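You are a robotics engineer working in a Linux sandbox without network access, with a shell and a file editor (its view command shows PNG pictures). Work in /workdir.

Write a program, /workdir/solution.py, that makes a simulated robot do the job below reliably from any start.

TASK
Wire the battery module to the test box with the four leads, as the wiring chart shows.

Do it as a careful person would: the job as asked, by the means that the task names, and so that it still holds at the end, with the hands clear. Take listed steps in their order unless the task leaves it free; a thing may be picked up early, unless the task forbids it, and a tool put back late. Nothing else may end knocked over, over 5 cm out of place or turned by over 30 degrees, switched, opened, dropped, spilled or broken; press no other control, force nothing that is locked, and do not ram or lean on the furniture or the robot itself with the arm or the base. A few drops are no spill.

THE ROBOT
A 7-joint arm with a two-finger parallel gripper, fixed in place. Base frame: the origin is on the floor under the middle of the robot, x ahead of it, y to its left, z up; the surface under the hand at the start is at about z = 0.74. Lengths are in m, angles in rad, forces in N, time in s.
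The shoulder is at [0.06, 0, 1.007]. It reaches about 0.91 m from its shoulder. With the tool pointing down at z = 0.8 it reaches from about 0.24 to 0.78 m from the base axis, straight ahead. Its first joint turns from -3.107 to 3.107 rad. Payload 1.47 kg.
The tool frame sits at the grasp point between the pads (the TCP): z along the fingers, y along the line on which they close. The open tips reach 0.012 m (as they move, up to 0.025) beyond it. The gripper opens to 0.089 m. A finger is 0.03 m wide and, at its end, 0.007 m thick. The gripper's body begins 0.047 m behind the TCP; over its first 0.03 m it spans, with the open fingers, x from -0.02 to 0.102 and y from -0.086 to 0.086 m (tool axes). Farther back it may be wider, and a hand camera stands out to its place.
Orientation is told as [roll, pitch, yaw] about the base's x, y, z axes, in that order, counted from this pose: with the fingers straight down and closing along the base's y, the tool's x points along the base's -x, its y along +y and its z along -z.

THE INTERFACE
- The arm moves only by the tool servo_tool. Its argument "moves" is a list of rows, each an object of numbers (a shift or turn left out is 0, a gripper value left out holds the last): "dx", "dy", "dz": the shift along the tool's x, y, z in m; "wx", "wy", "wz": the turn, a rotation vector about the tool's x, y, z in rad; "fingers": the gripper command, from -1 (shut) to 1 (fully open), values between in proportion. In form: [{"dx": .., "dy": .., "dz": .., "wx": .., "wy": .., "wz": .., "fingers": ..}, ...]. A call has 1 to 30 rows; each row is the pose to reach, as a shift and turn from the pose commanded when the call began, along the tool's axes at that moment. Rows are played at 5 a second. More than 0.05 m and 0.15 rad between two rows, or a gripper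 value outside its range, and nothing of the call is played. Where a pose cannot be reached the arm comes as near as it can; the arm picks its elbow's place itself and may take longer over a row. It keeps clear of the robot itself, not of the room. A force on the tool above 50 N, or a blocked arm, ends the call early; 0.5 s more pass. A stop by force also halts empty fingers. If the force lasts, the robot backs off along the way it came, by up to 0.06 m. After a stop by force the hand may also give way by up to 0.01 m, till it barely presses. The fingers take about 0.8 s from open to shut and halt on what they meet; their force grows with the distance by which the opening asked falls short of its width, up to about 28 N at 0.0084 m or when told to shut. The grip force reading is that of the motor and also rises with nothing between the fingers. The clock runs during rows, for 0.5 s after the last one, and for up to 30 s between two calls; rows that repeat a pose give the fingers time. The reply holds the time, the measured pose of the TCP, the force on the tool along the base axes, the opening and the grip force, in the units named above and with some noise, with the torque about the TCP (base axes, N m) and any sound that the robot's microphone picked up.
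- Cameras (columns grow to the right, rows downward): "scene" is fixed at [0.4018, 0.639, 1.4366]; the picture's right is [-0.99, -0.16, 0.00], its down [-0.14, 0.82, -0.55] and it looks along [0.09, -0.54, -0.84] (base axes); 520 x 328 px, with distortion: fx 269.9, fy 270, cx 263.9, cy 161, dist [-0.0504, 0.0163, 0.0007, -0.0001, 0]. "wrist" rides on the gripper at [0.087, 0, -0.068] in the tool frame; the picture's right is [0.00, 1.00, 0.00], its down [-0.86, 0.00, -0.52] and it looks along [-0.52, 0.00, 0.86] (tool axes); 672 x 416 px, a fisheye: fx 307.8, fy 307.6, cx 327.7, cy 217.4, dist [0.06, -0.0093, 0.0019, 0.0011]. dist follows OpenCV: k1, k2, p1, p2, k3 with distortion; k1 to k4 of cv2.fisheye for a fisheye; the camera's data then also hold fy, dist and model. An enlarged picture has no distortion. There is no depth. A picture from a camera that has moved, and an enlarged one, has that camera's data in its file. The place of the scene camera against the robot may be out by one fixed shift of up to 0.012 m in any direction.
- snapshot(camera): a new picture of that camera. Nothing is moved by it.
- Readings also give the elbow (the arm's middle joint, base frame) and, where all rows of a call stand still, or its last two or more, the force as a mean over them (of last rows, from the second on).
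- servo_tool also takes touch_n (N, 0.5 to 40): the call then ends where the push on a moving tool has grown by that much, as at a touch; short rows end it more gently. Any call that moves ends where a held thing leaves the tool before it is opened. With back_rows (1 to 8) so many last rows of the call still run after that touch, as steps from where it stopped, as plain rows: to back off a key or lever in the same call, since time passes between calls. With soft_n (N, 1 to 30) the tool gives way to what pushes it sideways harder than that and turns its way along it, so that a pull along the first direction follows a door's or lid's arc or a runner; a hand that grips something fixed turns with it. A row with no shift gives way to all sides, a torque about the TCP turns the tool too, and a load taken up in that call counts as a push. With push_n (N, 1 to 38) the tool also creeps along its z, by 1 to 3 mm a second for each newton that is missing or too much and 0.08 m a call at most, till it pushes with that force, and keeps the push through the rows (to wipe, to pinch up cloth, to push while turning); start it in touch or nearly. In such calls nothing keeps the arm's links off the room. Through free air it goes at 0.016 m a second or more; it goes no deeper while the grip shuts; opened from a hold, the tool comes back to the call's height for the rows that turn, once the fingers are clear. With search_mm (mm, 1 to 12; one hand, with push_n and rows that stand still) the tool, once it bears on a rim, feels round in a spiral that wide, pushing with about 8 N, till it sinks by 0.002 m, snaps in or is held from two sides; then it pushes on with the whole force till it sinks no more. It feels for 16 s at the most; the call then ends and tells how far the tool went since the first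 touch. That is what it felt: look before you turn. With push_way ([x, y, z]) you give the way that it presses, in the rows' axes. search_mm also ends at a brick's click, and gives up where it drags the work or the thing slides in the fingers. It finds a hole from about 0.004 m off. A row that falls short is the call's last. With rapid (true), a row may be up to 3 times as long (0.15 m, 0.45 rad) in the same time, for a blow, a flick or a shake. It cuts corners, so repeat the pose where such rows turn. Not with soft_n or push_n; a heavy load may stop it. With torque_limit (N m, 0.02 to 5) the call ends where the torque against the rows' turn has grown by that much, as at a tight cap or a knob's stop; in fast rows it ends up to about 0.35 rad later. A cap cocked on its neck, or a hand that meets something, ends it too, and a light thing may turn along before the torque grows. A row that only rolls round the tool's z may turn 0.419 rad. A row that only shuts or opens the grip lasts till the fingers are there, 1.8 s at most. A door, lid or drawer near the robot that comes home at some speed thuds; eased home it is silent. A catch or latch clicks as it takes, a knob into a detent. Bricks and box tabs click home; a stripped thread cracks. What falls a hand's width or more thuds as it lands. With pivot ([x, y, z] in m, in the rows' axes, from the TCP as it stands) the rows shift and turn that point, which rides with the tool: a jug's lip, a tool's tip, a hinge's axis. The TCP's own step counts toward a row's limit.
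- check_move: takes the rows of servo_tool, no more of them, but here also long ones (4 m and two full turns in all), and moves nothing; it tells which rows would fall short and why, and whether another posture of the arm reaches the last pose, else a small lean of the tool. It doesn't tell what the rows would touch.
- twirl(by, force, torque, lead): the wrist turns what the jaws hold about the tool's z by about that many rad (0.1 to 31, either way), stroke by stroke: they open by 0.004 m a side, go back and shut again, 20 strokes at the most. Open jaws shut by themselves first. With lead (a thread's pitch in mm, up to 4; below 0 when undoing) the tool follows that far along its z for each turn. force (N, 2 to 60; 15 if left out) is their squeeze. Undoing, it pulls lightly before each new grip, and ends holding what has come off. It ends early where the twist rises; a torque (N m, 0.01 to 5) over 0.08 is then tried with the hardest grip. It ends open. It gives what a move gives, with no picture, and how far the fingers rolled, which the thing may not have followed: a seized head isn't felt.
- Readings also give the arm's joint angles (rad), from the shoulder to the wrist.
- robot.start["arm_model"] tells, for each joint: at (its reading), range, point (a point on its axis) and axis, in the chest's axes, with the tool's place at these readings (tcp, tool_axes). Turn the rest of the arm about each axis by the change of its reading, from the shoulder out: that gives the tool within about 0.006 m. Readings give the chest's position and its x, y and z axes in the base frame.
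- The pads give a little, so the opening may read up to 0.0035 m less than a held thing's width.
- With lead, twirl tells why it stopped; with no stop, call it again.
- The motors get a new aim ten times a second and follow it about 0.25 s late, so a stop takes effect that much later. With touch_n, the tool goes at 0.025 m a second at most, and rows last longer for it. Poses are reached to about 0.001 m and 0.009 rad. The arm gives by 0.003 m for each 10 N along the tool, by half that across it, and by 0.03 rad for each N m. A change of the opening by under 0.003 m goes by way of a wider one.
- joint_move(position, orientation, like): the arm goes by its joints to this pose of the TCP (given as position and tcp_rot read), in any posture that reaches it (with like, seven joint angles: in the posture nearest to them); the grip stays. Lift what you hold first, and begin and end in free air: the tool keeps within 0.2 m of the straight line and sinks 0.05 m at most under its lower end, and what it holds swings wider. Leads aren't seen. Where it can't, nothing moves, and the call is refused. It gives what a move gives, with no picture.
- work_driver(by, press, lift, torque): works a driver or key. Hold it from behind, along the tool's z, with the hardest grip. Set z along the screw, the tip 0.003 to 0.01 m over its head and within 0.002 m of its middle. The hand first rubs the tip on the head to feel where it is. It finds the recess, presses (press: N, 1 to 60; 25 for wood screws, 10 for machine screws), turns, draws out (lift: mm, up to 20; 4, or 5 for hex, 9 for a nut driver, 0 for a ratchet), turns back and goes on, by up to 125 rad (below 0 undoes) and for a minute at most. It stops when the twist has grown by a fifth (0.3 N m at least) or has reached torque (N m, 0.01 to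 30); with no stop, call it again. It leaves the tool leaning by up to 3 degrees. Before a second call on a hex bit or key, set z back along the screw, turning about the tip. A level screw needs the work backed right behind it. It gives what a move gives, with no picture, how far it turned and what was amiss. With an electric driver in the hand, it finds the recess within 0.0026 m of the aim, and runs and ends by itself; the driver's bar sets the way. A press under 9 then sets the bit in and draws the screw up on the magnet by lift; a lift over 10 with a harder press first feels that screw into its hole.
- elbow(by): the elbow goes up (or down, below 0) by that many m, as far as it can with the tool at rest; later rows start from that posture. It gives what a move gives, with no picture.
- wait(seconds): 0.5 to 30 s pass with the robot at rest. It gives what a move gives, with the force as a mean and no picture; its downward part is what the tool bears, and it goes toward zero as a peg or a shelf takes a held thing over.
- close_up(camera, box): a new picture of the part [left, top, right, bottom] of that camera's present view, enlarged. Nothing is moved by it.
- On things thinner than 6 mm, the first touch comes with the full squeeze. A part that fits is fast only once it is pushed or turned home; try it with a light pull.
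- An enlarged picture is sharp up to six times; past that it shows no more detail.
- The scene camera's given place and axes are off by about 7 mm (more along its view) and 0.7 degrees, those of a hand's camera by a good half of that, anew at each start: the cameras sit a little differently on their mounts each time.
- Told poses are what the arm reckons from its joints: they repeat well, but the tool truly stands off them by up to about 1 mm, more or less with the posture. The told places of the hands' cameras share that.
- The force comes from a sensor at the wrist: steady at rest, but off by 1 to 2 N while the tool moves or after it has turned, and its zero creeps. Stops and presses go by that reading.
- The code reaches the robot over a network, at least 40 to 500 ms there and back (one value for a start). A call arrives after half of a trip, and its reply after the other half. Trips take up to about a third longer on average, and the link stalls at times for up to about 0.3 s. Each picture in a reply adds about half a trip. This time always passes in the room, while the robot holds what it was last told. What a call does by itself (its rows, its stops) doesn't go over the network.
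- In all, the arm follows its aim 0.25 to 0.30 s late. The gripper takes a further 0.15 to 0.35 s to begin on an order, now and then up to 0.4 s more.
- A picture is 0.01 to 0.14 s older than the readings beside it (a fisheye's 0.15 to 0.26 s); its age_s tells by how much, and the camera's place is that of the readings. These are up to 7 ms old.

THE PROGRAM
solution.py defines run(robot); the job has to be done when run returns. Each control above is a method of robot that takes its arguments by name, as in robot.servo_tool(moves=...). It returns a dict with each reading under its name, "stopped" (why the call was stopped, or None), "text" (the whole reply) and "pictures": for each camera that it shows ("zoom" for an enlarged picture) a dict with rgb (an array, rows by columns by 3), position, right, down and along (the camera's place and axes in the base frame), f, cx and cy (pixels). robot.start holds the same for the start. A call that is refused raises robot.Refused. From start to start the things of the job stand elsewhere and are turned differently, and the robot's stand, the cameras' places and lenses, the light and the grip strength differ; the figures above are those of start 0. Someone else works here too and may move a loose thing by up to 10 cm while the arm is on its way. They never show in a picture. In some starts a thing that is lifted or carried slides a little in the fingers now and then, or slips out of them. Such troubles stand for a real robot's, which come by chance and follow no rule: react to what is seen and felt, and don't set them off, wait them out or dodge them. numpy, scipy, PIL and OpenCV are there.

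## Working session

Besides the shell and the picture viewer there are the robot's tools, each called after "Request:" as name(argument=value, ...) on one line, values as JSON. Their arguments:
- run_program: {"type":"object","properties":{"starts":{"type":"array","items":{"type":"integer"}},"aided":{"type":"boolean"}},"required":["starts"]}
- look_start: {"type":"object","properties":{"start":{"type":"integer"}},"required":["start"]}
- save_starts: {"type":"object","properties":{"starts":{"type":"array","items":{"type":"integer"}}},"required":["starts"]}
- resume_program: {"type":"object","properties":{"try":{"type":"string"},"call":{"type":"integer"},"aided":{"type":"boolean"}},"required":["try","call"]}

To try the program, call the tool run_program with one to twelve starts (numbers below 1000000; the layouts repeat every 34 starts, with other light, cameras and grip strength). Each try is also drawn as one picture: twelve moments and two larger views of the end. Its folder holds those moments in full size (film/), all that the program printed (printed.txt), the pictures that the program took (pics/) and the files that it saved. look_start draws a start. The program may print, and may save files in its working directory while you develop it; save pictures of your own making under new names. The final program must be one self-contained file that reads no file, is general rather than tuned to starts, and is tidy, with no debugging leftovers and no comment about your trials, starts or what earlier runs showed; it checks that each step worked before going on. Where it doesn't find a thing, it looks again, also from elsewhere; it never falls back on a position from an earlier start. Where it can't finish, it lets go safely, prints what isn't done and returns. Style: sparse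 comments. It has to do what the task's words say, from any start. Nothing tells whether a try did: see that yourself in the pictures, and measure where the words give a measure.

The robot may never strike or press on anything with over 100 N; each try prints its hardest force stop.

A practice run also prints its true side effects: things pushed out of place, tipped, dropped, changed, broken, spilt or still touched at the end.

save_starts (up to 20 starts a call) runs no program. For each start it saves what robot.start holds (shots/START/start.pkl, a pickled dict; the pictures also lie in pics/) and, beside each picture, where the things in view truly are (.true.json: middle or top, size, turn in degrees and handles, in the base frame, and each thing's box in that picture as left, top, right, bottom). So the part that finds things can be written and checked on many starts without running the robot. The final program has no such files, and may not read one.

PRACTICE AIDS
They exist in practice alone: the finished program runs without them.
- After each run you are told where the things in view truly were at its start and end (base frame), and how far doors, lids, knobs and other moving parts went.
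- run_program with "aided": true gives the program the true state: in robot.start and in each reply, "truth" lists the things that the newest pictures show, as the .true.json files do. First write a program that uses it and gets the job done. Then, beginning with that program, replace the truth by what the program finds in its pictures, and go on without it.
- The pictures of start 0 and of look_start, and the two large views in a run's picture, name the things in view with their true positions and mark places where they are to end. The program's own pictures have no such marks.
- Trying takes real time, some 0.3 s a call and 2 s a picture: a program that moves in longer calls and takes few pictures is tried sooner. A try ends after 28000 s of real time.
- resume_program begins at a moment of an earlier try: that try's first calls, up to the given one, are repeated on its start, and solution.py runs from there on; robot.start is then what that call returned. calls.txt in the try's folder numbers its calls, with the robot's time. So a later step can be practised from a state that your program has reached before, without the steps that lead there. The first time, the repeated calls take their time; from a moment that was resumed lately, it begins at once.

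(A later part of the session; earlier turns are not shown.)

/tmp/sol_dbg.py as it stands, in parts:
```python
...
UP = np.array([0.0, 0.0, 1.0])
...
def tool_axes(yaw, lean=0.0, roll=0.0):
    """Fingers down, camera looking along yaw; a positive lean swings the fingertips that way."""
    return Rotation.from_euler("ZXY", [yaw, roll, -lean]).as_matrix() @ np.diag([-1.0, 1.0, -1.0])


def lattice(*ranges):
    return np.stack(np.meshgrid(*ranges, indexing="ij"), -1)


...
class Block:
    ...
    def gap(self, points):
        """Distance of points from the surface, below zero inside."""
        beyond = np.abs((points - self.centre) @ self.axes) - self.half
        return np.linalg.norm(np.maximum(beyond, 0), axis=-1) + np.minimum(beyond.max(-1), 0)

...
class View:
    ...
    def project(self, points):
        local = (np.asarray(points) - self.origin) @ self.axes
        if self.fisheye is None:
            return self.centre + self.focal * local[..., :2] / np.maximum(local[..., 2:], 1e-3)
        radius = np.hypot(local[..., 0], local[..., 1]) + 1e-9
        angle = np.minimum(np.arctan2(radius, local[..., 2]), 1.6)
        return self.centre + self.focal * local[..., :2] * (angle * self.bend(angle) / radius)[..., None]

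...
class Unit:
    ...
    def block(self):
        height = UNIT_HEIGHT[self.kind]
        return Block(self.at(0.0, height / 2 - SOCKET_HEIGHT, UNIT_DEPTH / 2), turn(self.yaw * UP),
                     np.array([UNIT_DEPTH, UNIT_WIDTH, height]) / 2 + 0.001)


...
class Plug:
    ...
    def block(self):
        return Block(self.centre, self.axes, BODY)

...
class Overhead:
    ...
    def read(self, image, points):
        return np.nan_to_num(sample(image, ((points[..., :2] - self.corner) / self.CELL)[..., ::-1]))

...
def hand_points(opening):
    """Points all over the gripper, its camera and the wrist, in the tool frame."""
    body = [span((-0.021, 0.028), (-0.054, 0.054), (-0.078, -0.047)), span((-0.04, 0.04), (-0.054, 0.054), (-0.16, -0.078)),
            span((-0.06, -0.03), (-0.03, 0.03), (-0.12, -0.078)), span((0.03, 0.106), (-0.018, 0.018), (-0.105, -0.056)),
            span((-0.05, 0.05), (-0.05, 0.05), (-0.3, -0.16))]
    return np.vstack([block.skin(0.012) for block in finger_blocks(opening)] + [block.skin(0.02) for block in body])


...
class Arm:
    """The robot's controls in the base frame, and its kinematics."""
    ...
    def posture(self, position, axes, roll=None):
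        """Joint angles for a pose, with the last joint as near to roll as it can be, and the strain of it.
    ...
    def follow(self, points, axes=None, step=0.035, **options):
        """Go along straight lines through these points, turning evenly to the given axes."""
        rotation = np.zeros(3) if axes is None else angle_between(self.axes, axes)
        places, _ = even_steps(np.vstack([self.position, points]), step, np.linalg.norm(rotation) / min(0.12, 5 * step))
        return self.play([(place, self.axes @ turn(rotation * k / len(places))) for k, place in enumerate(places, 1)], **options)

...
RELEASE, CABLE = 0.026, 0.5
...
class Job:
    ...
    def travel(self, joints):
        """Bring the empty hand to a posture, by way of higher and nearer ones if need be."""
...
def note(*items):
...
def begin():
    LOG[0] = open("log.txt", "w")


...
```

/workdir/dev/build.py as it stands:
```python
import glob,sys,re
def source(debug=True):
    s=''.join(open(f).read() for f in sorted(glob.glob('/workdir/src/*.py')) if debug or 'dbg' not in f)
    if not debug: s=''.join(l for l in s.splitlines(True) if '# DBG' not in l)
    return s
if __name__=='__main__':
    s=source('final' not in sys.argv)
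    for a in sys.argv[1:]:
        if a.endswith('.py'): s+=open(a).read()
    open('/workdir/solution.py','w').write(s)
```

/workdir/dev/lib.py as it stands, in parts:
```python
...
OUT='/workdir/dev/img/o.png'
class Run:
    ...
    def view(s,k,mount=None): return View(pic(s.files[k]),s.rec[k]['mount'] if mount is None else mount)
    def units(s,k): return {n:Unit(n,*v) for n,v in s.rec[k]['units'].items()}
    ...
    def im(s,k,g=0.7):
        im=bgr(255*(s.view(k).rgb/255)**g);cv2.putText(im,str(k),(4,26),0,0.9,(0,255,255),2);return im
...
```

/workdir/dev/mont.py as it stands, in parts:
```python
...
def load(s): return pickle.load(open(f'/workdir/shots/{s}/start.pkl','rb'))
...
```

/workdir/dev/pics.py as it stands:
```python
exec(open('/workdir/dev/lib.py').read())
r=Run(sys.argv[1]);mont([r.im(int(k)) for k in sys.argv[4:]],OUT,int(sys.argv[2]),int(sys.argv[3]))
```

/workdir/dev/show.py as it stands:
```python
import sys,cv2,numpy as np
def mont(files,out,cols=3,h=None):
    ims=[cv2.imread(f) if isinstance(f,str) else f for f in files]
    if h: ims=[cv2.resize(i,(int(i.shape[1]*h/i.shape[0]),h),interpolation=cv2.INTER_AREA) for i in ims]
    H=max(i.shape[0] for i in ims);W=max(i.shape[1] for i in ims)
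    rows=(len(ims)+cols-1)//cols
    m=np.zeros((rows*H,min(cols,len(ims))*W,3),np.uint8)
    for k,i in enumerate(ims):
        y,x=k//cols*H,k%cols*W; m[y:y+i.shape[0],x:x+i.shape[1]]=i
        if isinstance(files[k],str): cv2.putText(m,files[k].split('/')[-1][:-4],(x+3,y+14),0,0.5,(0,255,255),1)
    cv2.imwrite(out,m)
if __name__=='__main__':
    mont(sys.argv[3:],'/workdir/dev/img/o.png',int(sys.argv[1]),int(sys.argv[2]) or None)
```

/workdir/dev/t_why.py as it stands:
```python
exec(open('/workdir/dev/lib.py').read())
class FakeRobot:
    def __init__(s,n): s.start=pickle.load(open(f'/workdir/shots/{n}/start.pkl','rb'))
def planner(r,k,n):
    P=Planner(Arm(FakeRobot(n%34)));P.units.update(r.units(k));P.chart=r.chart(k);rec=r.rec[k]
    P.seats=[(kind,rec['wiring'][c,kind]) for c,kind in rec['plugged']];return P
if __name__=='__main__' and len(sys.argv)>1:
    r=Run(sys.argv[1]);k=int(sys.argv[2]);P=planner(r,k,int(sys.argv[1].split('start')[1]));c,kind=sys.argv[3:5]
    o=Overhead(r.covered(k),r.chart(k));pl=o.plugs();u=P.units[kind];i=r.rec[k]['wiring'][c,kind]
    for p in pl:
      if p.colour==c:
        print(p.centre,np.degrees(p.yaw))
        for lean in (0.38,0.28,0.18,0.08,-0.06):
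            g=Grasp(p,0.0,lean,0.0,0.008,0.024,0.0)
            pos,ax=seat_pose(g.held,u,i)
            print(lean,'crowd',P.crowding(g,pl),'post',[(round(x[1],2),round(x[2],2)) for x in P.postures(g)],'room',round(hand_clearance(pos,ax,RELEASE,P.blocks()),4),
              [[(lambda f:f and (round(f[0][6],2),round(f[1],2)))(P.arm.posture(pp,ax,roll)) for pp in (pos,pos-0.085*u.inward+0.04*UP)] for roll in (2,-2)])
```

```bash
cd /workdir; cat runs/014_start55/printed.txt | cut -c1-400 | head; grep -n "50 N\|hand met\|held up" runs/014_start*/log.txt | cut -c1-200; sed -n 864,872p runs/014_start55/log.txt | cut -c1-200; cat > dev/t_hit.py <<'E'
exec(open('/workdir/dev/t_why.py').read().split("if __name__")[0])
r=Run('014_start55');P=planner(r,12,55)
axes=Rotation.from_euler('xyz',[-0.002,-0.281,0.515]).as_matrix()@tool_axes(0.0);pos=np.array([0.6392,0.0216,0.8203])
for k,u in P.units.items():
    b=u.block();print(k,b.centre,np.degrees(u.yaw))
    pts=hand_points(RELEASE);g=b.gap(pos+pts@axes.T);i=g.argmin();print(' gap',g[i],pts[i])
    pts=hand_points(0.013);g=b.gap(pos+pts@axes.T);i=g.argmin();print(' gap',g[i],pts[i])
    c=b.centre+(lattice([-1,1],[-1,1],[1]).reshape(-1,3)*b.half)@b.axes.T
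    print((c-pos)@axes)
ims=[r.im(13),cv2.imread(r.dir+'/film/02_102s.png')]
mont(ims,OUT,2,500)
E
python3 dev/t_hit.py
```

```text
Not done: black lead at the box, blue lead at the module, yellow lead at the module, yellow lead at the box. Last trouble: there is no room to take the black plug.
runs/014_start54/log.txt:231:TROUBLE the red lead was held up on the way
runs/014_start55/log.txt:66:  . 112.1 [0.6392 0.0216 0.8203] [-0.002, -0.281, 0.515] F [0.2, 0.1, 0.4] w 0.0133 q [-0.731 0.857 0.648 2.032] stopped in row 15: the force on the tool passed its limit a
runs/014_start55/log.txt:67:TROUBLE the hand met something
runs/014_start55/log.txt:867:TROUBLE the hand met something
runs/014_start58/log.txt:500:TROUBLE the yellow lead was held up on the way
runs/014_start58/log.txt:527:TROUBLE the yellow lead was held up on the way
  . 1427 [0.5414 0.31 0.8467] [-0.003, -0.178, 0.421] F [-0.5, 0.5, -0.3] w 0.0128 q [-0.972 0.691 0.763 2.85]   
  . 1442 [0.6199 0.0109 0.8752] [0.002, -0.176, 0.503] F [0.0, 0.0, -0.2] w 0.0128 q [-0.995 0.7 0.866 2.168]   
  . 1445 [0.6362 0.0193 0.8202] [-0.002, -0.182, 0.515] F [-0.4, 0.9, 1.2] w 0.0128 q [-0.862 0.822 0.791 2.096] stopped in row 14: the force on the tool changed by as much as was ask  
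TROUBLE the hand met something
  . 1448 [0.6061 0.0454 0.8202] [0.002, -0.181, 0.513] F [-0.1, 0.3, -0.4] w 0.0128 q [-0.892 0.798 0.726 2.142]   
  . 1451 [0.6075 0.0449 0.7699] [-0.003, -0.187, 0.51] F [0.2, -1.0, 2.5] w 0.0128 q [-0.777 0.923 0.639 2.054] stopped in row 11: the force on the tool changed by as much as was ask  
  . 1452 [0.6066 0.0461 0.7703] [-0.002, -0.185, 0.51] F [0.2, -0.7, 1.9] w 0.0128 q [-0.777 0.922 0.639 2.058]   
  . 1454 [0.6069 0.0458 0.77] [-0.002, -0.185, 0.518] F [0.3, 0.4, -0.2] w 0.0261 q [-0.775 0.922 0.641 2.047]   
  . 1455 [0.6032 0.044 0.7895] [-0.002, -0.187, 0.518] F [-0.1, 0.4, 0.2] w 0.0261 q [-0.817 0.871 0.661 2.077]   
module [0.7106 0.144  0.7838] 29.355278347431152
 gap 0.034794063016166596 [-0.015 -0.02   0.025]
 gap 0.03480770717115261 [-0.015  -0.0135  0.025 ]
[[-0.0562 -0.0395  0.0074]
 [-0.0568  0.1825  0.0072]
 [-0.1831 -0.0397  0.044 ]
 [-0.1836  0.1823  0.0438]]
box [ 0.6772 -0.1443  0.7975] -2.7864969267469464
 gap -0.007527679711307529 [ 0.02  -0.059 -0.035]
 gap -0.0069109858742631425 [ 0.02   -0.0525 -0.035 ]
[[ 0.1474 -0.2218 -0.0793]
 [ 0.0335 -0.0341 -0.0468]
 [ 0.0402 -0.2923 -0.0482]
 [-0.0738 -0.1046 -0.0157]]
```

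View /workdir/dev/img/o.png

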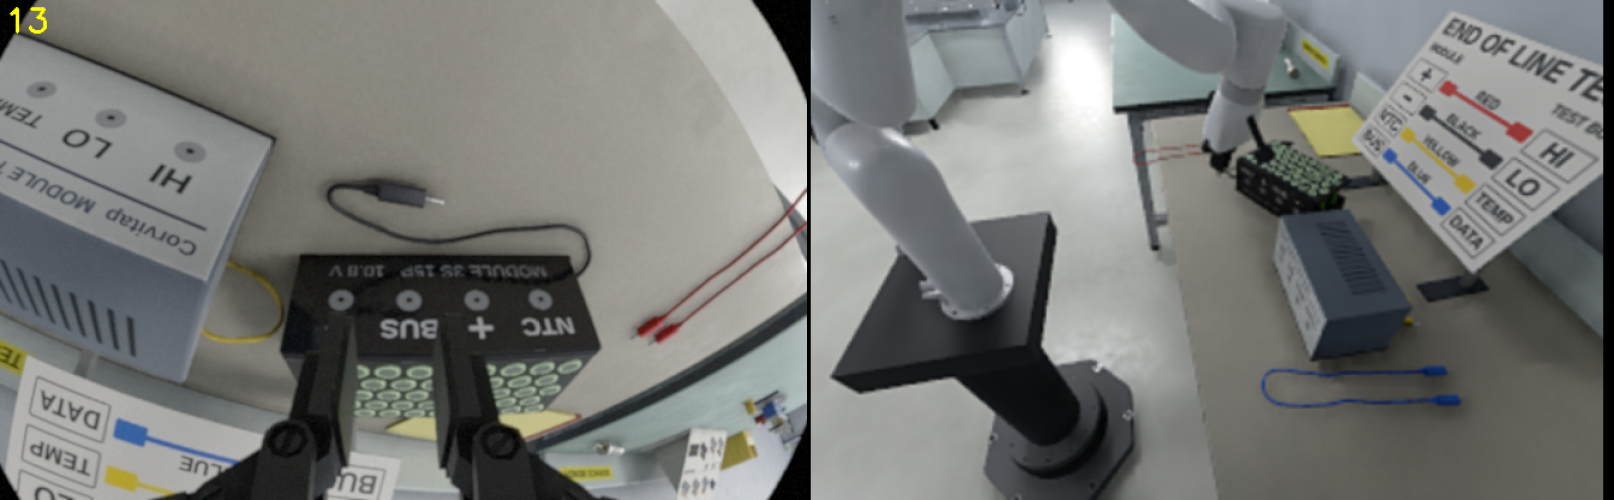

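```bash
cd /workdir; f(){ grep -n -B$3 -A$4 "$2" runs/014_start$1/log.txt | sed 's/stopped in row/STOP/; s/the force on the tool changed by as much as was ask/touch/; s/ q \[[^]]*\]//; s/0\.\([0-9]\)/.\1/g' | cut -c1-150; echo; }; f 54 "held up" 4 1; f 58 "held up" 3 1; f 58 "plug was missed" 9 0; f 54 "not in sight" 6 0;  f 58 "not in sight" 6 0
```

```text
227-  . 388.6 [.5546 .2701 .7676] [.002, -.176, .531] F [.0, .2, -.2] w .024   
228-  . 39.7 [.5546 .27 .7676] [.002, -.176, .531] F [.0, .3, -.2] w .0128   
229-  . 392.4 [.5428 .2613 .8465] [.002, -.176, .531] F [.3, .1, -.5] w .0128   
230-  . 409.9 [.4929 -.022 .8445] [.007, -.177, -.014] F [-.6, .9, .4] w .0128 STOP 21: touch  
231:TROUBLE the red lead was held up on the way
232-  . 412.4 [.4531 -.0203 .8441] [.007, -.176, -.012] F [.1, .0, .1] w .0128   

497-  . 965 [.5674 .1101 .7694] [.157, -.084, -1.958] F [-.4, -.4, .0] w .0137   
498-  . 966.8 [.5597 .1202 .8475] [.155, -.084, -1.958] F [1.1, .2, -3.9] w .0137   
499-  . 971 [.5548 .0585 .8465] [.12, -.075, -1.531] F [1.6, 3.5, -3.0] w .0137 STOP 9: touche  
500:TROUBLE the yellow lead was held up on the way
501-  . 972.9 [.5374 .0587 .8469] [.124, -.073, -1.531] F [7.4, 8.0, -6.7] w .0137   
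--
524-  . 1018 [.5314 .0823 .8488] [.009, -.181, -1.707] F [-.4, .1, -.3] w .0127   
525-  . 1029 [.5383 -.1374 .8421] [.005, -.173, -.372] F [.7, 5.8, -1.1] w .0127   
526-  . 1031 [.5408 -.1491 .8394] [.012, -.174, -.246] F [.4, 6.5, -1.0] w .0123 STOP 4: touche  
527:TROUBLE the yellow lead was held up on the way
528-  . 1032 [.5407 -.1491 .8393] [.012, -.174, -.246] F [.6, 6.8, -1.0] w .0123   

412-scan yellow[.527 .24 ] -37 t4.5 q.87; yellow[.517 .154] -67 t4.2 q.75;
413-grasp [.5272 .2402 .7465] -36.77 free .7428 [.064 .0239 .9977] .8851 ((.0, .18, .0, .008, .024, .0), .02, True)
414-  . 836.9 [.5069 .2549 .837] [.002, -.176, -.64] F [-.2, -.2, .6] w .0239   
415-  . 840 [.5153 .2499 .7881] [.002, -.176, -.64] F [.3, -.2, .1] w .0239   
416-  . 842.4 [.516 .2487 .7733] [.002, -.176, -.64] F [-.2, .3, 1.2] w .0239 STOP 8: touche  
417-  . 843.5 [.5161 .2487 .7734] [.002, -.176, -.64] F [-.2, .2, .8] w .0239   
418-  . 845.2 [.516 .2488 .7735] [.002, -.176, -.64] F [.1, .4, .1] w .0279   
419-  . 846.6 [.5131 .2503 .7934] [.002, -.176, -.64] F [-.1, .0, -.4] w .0279   
420-  . 848.3 [.4973 .2622 .9025] [.002, -.176, -.64] F [-.3, -.2, -.2] w .0279   
421:TROUBLE the yellow plug was missed
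--
558-scan yellow[ .514 -.127] -48 t3.4 q.61;
559-grasp [.5137 -.127 .7465] -47.56 free .7501 [-.3404 -.1613 .9263] .6173 ((.0, .18, .0, .008, .024, .0), 1.29, True)
560-  . 1088 [.4968 -.1086 .8376] [.0, -.18, -.829] F [-.8, .1, .0] w .0239   
561-  . 1091 [.5026 -.1153 .7879] [.002, -.18, -.827] F [.2, .2, .2] w .0239   
562-  . 1093 [.504 -.1164 .7788] [.002, -.18, -.827] F [-.5, .3, 2.1] w .0239 STOP 6: touche  
563-  . 1094 [.504 -.1164 .7788] [.002, -.18, -.827] F [-.1, .3, 1.3] w .0239   
564-  . 1096 [.504 -.1165 .7792] [-.002, -.183, -.827] F [-.5, .0, 1.0] w .0279   
565-  . 1097 [.5011 -.1135 .7983] [.0, -.183, -.827] F [.1, -.2, .1] w .0279   
566-  . 1099 [.4882 -.0986 .9027] [.0, -.183, -.827] F [.0, -.2, -.3] w .0279   
567:TROUBLE the yellow plug was missed
--
579-scan yellow[ .518 -.126] -44 t3.3 q.63;
580-grasp [.5176 -.1257 .7465] -44.5 free .748 [-.1692 -.5979 .7835] .7229 ((.0, .18, .0, .008, .024, .0), 1.29, True)
581-  . 1128 [.4997 -.1084 .8374] [-.002, -.178, -.778] F [-.6, .2, .0] w .0243   
582-  . 1131 [.5064 -.1148 .7881] [-.002, -.178, -.778] F [.4, .0, -.1] w .0243   
583-  . 1133 [.5078 -.1155 .7778] [-.002, -.178, -.778] F [-.3, .0, 2.7] w .0243 STOP 6: touche  
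584-  . 1134 [.5074 -.1152 .7782] [-.002, -.176, -.778] F [-.5, .1, 1.9] w .0243   
585-  . 1136 [.507 -.1155 .7782] [-.002, -.176, -.778] F [-.2, -.2, 1.2] w .0279   
586-  . 1138 [.5043 -.1125 .797] [-.002, -.176, -.778] F [-.2, -.3, .2] w .0283   
587-  . 1139 [.4916 -.0986 .9039] [-.002, -.178, -.778] F [.1, .0, .0] w .0283   
588:TROUBLE the yellow plug was missed

135-  . 237.8 [.5141 -.177 .8122] [.0, -.082, -.227] F [-.3, -.2, .1] w .0128   
136-PIC 19
137-held black [-.0043 0. .0271] .0128 change [-.0006 .0001 .0011 .0299 .0637 .0118] .7976 [.8]
138-  . 239.8 [.5138 -.1774 .8103] [.0, -.139, -.243] F [-.2, .2, -.1] w .0128   
139-PIC 20
140-held black [-.0037 .0001 .026] .0128 change [-.0005 .0002 .0006 .0451 .0098 -.0054] .8452 [.85]
141:TROUBLE the socket for the black lead is not in sight

437-  . 876.1 [.5722 .1793 .8088] [.002, -.178, .056] F [.0, -.2, .0] w .0127   
438-PIC 58
439-held yellow [-.0092 -0. .0255] .0127 change [.0008 -.0006 .0012 .0417 -.0464 .0075] .6506 [.65, .74, .71, .61, .71]
440-  . 878.9 [.5731 .181 .808] [-.005, -.133, .057] F [-.3, .1, -.2] w .0127   
441-PIC 59
442-held yellow [-.0102 -.0006 .0245] .0127 change [.0012 -.0001 .0012 .0402 -.3717 -.0032] .8276 [.83]
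443:TROUBLE the socket for the yellow lead is not in sight
```

```bash
cd /workdir; python3 - <<'E'
exec(open('/workdir/dev/lib.py').read())
a=Run('014_start58');b=Run('014_start54')
mont([b.im(19),b.im(20),b.im(28),a.im(38),a.im(55),a.im(58),a.im(59),a.im(65),a.im(73),a.im(75)],OUT,5,300)
E
```

```text
(no output)
```

View /workdir/dev/img/o.png

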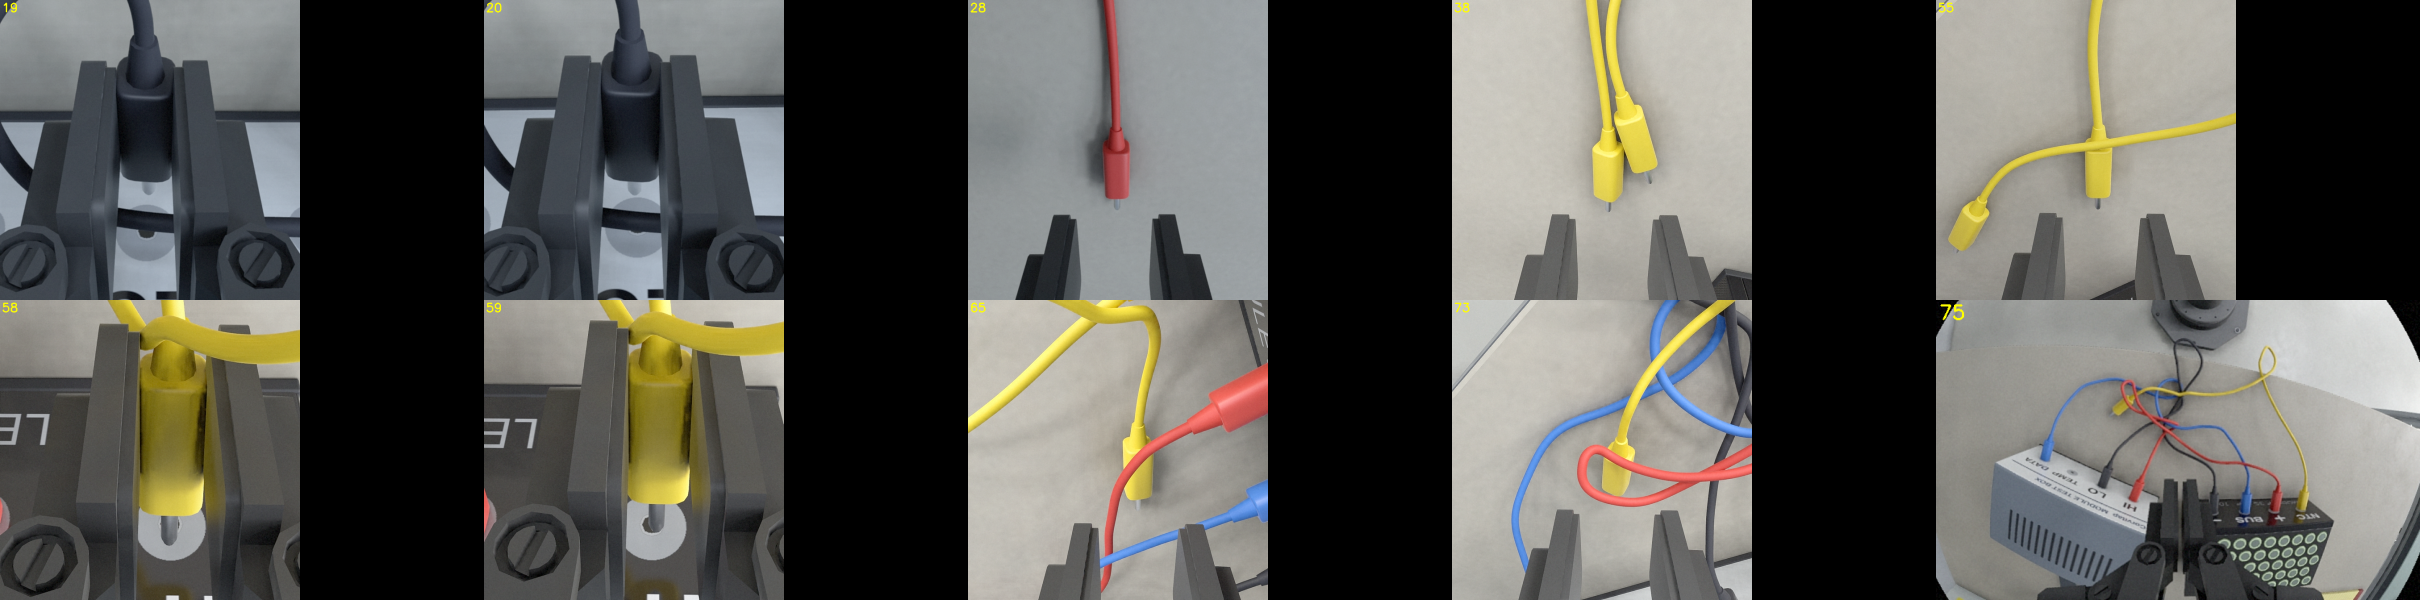

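```bash
cd /workdir; f(){ grep -n -m1 -B$3 -A$4 "$2" runs/014_start$1/log.txt | sed 's/stopped in row/STOP/; s/the force on the tool changed by as much as was ask/touch/; s/ q \[[^]]*\]//; s/0\.\([0-9]\)/.\1/g' | cut -c1-150; echo; }; f 48 "fell short" 12 2; f 36 "fell short" 12 1; f 67 "fell short" 12 1; f 55 "fell short" 12 1; grep -h "^pushed\|^in " runs/014_start*/log.txt | awk '{k=$1" "($2=="{}"||$1=="in"?"":"search")" "$NF; n[k]++} END{for(k in n) print k,n[k]}'
```

```text
64-PIC 13
65-held black [-.0088 -0. .0239] .0129 change [-.0004 .0003 -0. -.0141 .035 -.0174] .7711 [.77]
66-hole [-0. .0005 -.0006] tip 0
67-  . 91.8 [.5248 .1222 .8055] [-.007, -.216, .152] F [-.2, .0, -.3] w .0129   
68-  . 92.9 [.5275 .1212 .806] [.002, -.215, .157] F [.0, .0, -.3] w .0129   
69-  . 95.5 [.5389 .1229 .8045] [.004, -.206, .155] F [.5, .2, -2.2] w .0129 STOP 10: touch  
70-in [.007 .0005 .0012] False
71-  . 97.4 [.5403 .123 .803] [-.004, -.195, .155] F [-15.4, -3.1, 2.7] w .0129   
72-pushed {} [.0056 .0006 .0027] False
73-  . 99.3 [.5431 .1235 .8015] [-.005, -.183, .154] F [-23.7, -5.4, 4.6] w .0129   
74-pushed {} [.0028 .0004 .0042] False
75-  . 101.2 [.5403 .1233 .8111] [-.002, -.232, .152] F [7.9, -.3, -2.9] w .0129   
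76:TROUBLE the arm fell short
77-  . 102.8 [.5145 .1189 .8096] [-.002, -.217, .156] F [.0, .0, .0] w .0129   
78-  . 105.7 [.5155 .1187 .7693] [-.004, -.22, .154] F [.0, .3, .4] w .0129 STOP 9: touche  

84-PIC 15
85-held black [-.0075 -0. .0236] .0129 change [-.0004 .0001 .001 -.0077 .0005 -.0022] .8659 [.87]
86-hole [0. .0007 -.0003] tip 0
87-  . 132.2 [.4424 -.0006 .8064] [.002, -.176, -.028] F [-.1, .0, -.1] w .0129   
88-  . 133.2 [.4457 -.0012 .8054] [.002, -.185, -.019] F [.0, .2, -.1] w .0129   
89-  . 135.7 [.4581 -.0016 .806] [.0, -.181, -.021] F [1.4, -.6, -1.8] w .0129 STOP 9: touche  
90-in [.0058 .0003 -.0001] False
91-  . 137.5 [.4601 -.0018 .8028] [.0, -.164, -.021] F [-17.2, .4, 6.3] w .0129   
92-pushed {} [.0038 .0004 .0031] False
93-  . 139.3 [.4636 -.0019 .8013] [.0, -.15, -.019] F [-22.9, 1.2, 4.1] w .0129   
94-pushed {} [.0003 .0004 .0046] False
95-  . 141.5 [.452 -.0007 .8105] [.0, -.185, -.021] F [.3, -.3, -.8] w .0129   
96:TROUBLE the arm fell short
97-  . 143.2 [.4313 -.0006 .8102] [.0, -.183, -.021] F [.0, -.2, .0] w .0129   

357-PIC 44
358-held yellow [-.0041 0. .0249] .0128 change [-.0011 .0004 -.0007 -.0438 -.0205 -.0008] .759 [.76]
359-hole [-0. .0006 -.0007] tip 0
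360-  . 69.6 [.4958 -.1229 .8072] [.007, -.263, -.33] F [.2, -.2, -.1] w .0128   
361-  . 691.8 [.4979 -.1238 .8083] [.005, -.255, -.338] F [.7, -.1, .0] w .0128   
362-  . 694.6 [.5097 -.127 .8071] [.0, -.256, -.337] F [-.8, -.2, .5] w .0128 STOP 11: touch  
363-in [.0068 -.0006 .0008] False
364-  . 696.6 [.5117 -.1277 .8061] [.002, -.234, -.335] F [-16.4, 6.7, 4.5] w .0128   
365-pushed {} [.0047 -.0006 .0018] False
366-  . 698.5 [.5131 -.1281 .8044] [.002, -.222, -.335] F [-23.7, 9.3, 6.0] w .0128   
367-pushed {} [.0033 -.0006 .0035] False
368-  . 70.5 [.5073 -.1267 .8122] [.0, -.264, -.335] F [4.1, -.5, -1.1] w .0128   
369:TROUBLE the arm fell short
370-  . 703.1 [.4657 -.1159 .8113] [.0, -.254, -.337] F [.1, .0, -.1] w .0128   

225-PIC 30
226-held blue [-.0055 0. .0256] .0128 change [-.0007 -.0003 .0002 -.0798 .0197 .0083] .7654 [.77]
227-hole [0. -.0002 0.] tip 0
228-  . 388.6 [.5605 -.2105 .8074] [-.003, -.293, -.05] F [.1, -.3, .0] w .0128   
229-  . 389.6 [.5627 -.2107 .8075] [.005, -.302, -.061] F [-.6, -.2, -.3] w .0128   
230-  . 392.4 [.5759 -.2109 .8072] [.007, -.297, -.059] F [.0, .1, -1.2] w .0128 STOP 11: touch  
231-in [.0059 -.0003 .0005] False
232-  . 394.1 [.5774 -.2116 .806] [.012, -.283, -.061] F [-17.5, 3.2, 3.6] w .0128   
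233-pushed {} [.0043 .0003 .0017] False
234-  . 395.9 [.5845 -.2124 .8048] [.011, -.278, -.061] F [-19.1, 2.7, 3.0] w .0128   
235-pushed {} [-.0028 .0008 .0029] False
236-  . 397.9 [.5766 -.2096 .8122] [.002, -.328, -.054] F [14.0, -1.5, -4.7] w .0128   
237:TROUBLE the arm fell short
238-  . 399.5 [.5496 -.2031 .8108] [.005, -.306, -.06] F [-.1, .1, -.2] w .0128   

pushed  True 62
pushed  False 13
in  False 84
pushed search True 18
```

```bash
cd /workdir; python3 - <<'E'
import pickle,numpy as np
P=np.array([pickle.load(open(f'/workdir/shots/{n}/start.pkl','rb'))['pictures']['scene']['position'] for n in range(34)])
print(' '.join(f'({x:.2f},{y:.2f},{z:.2f})' for x,y,z in P))
E
python3 - <<'E'
exec(open('/workdir/dev/t_why.py').read().split("if __name__")[0])
a=Arm(FakeRobot(7))
for h in (0.3,0.45,0.55,0.63,0.70):
    print(h,[next((round(t,1) for t in np.arange(0,1.8,0.1) if a.posture(np.array([r,0,0.74+h])-tool_axes(0,t)@(0.02*UP),tool_axes(0,t))),None) for r in (0.35,0.45,0.55,0.62,0.68,0.74)])
E
```

```text
(0.40,0.64,1.44) (0.40,-0.64,1.28) (0.41,-0.64,1.28) (0.06,-0.49,1.44) (0.07,-0.49,1.29) (0.23,-0.64,1.44) (0.06,-0.64,1.44) (0.05,-0.64,1.44) (0.06,-0.49,1.28) (0.23,0.64,1.28) (0.06,0.63,1.28) (0.40,-0.49,1.44) (0.22,-0.63,1.44) (0.40,0.64,1.44) (0.05,0.63,1.28) (0.05,-0.49,1.44) (0.40,-0.64,1.44) (0.40,0.64,1.44) (0.39,0.64,1.28) (0.40,0.49,1.44) (0.23,0.49,1.28) (0.23,-0.49,1.28) (0.06,0.49,1.28) (0.40,0.63,1.28) (0.06,0.63,1.28) (0.06,-0.64,1.28) (0.06,0.64,1.28) (0.06,-0.64,1.44) (0.05,-0.49,1.44) (0.06,-0.49,1.28) (0.40,-0.49,1.44) (0.06,-0.49,1.44) (0.06,0.64,1.44) (0.23,0.64,1.44)
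0.3 [np.float64(0.0), np.float64(0.0), np.float64(0.0), np.float64(0.0), np.float64(0.0), np.float64(0.2)]
0.45 [np.float64(0.0), np.float64(0.0), np.float64(0.0), np.float64(0.1), np.float64(0.3), np.float64(0.4)]
0.55 [np.float64(0.0), np.float64(0.0), np.float64(0.2), np.float64(0.4), np.float64(0.5), np.float64(0.7)]
0.63 [np.float64(0.2), np.float64(0.3), np.float64(0.5), np.float64(0.6), np.float64(0.8), np.float64(0.9)]
0.7 [np.float64(0.5), np.float64(0.6), np.float64(0.7), np.float64(0.9), np.float64(1.0), np.float64(1.1)]
```

View /workdir/runs/016_start7/film.png

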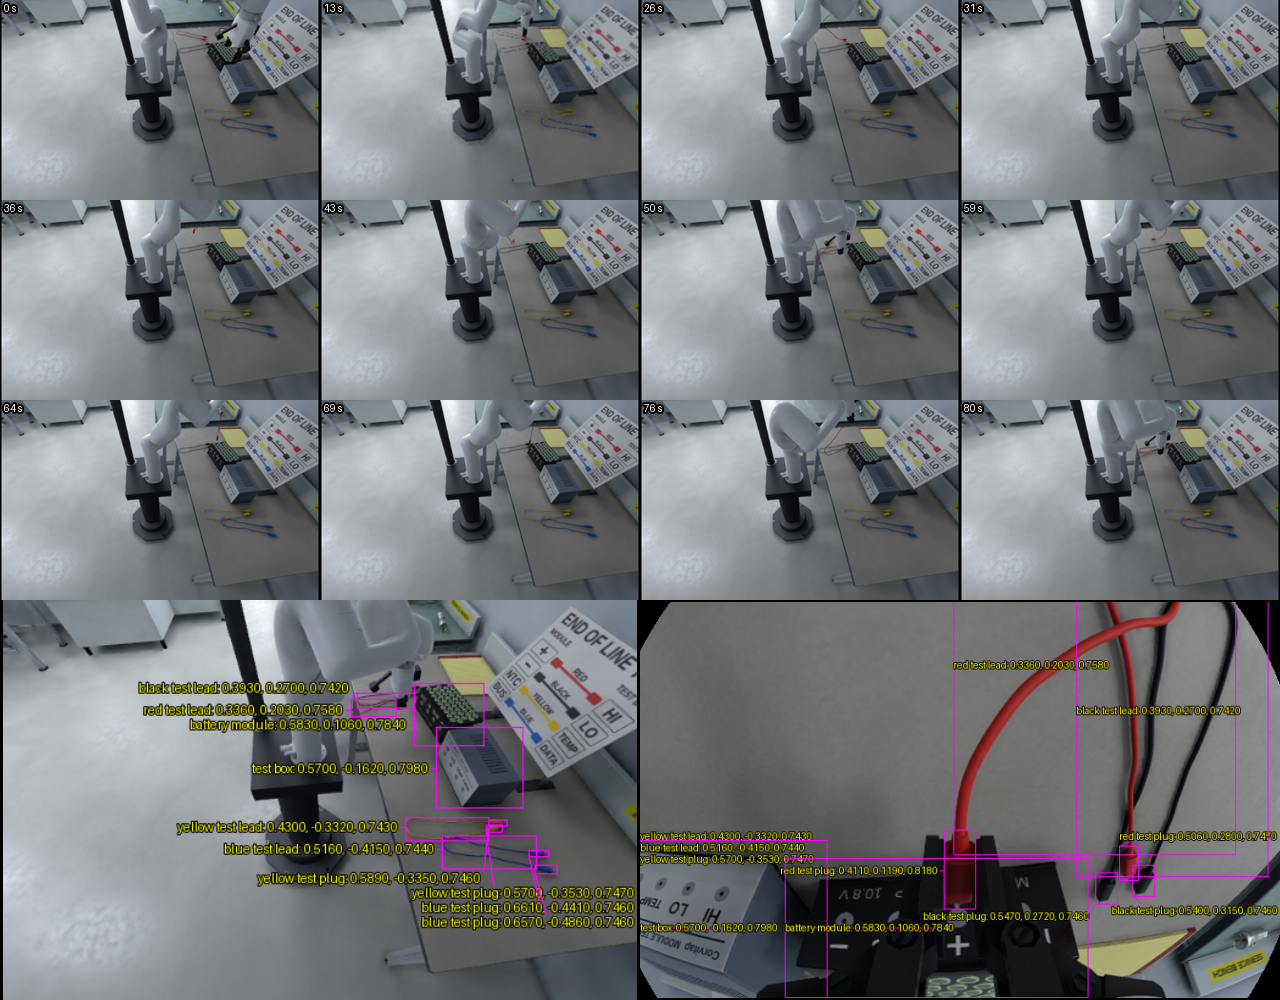

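```bash
cd /workdir; cat > dev/x_cam.py <<'E'


def run(robot):
    begin()
    job = Job(robot); arm = job.arm
    c = np.array(robot.start["pictures"]["scene"]["position"]); s = np.sign(c[1])
    for p, yaw, lean in (([0.45, 0.05 * s, 1.3], 1.5 * s, 1.2), ([0.4, 0.15 * s, 1.35], 1.5 * s, 1.5)):
        ax = tool_axes(yaw, lean)
        o = [f for roll in (2, -2) if (f := arm.posture(np.array(p), ax, roll))]
        if o: job.travel(min(o, key=lambda f: f[1])[0])
        else: arm.follow(np.array(p), ax)
        v = job.view(); note("CAM", c, v.project(c))
E
python3 dev/build.py dev/x_cam.py
```

```text
(no output)
```

Request:
run_program(starts=[19], aided=true)

```text
start 19: the program ran to its end; ended at 6 s after 4 calls; force stops 0; side effects: none; picture: runs/017_start19/film.png
truly, at the start (base frame, m): red test lead middle [0.432, 0.55, 0.742]; red test plug middle [0.583, 0.525, 0.746], turned -108.0 degrees; red test plug middle [0.569, 0.483, 0.746], turned -108.0 degrees; black test lead middle [0.455, 0.38, 0.742]; black test plug middle [0.607, 0.397, 0.746], turned -92.0 degrees; black test plug middle [0.606, 0.353, 0.746], turned -92.0 degrees; yellow test lead middle [0.508, -0.343, 0.742]; yellow test plug middle [0.63, -0.25, 0.746], turned -61.0 degrees; yellow test plug middle [0.651, -0.288, 0.746], turned -61.0 degrees; blue test lead middle [0.621, -0.357, 0.742]; blue test plug middle [0.737, -0.257, 0.746], turned -57.0 degrees; blue test plug middle [0.761, -0.294, 0.746], turned -57.0 degrees; test box middle [0.566, -0.066, 0.798], turned -83.0 degrees
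truly, at the end (base frame, m): red test lead middle [0.432, 0.55, 0.742]; red test plug middle [0.583, 0.525, 0.746], turned -108.0 degrees; red test plug middle [0.569, 0.483, 0.746], turned -108.0 degrees; black test lead middle [0.455, 0.38, 0.742]; black test plug middle [0.607, 0.397, 0.746], turned -92.0 degrees; black test plug middle [0.606, 0.353, 0.746], turned -92.0 degrees; yellow test lead middle [0.508, -0.343, 0.742]; blue test lead middle [0.621, -0.357, 0.742]; blue test plug middle [0.737, -0.257, 0.746], turned -57.0 degrees; blue test plug middle [0.761, -0.294, 0.746], turned -57.0 degrees
```

```bash
cd /workdir; grep CAM runs/017_start19/log.txt; python3 dev/pics.py 017_start19 2 380 0 1
```

```text
CAM [0.4013 0.4917 1.4351] [371.0062 269.0283]
CAM [0.4013 0.4917 1.4351] [342.5862 188.8355]
```

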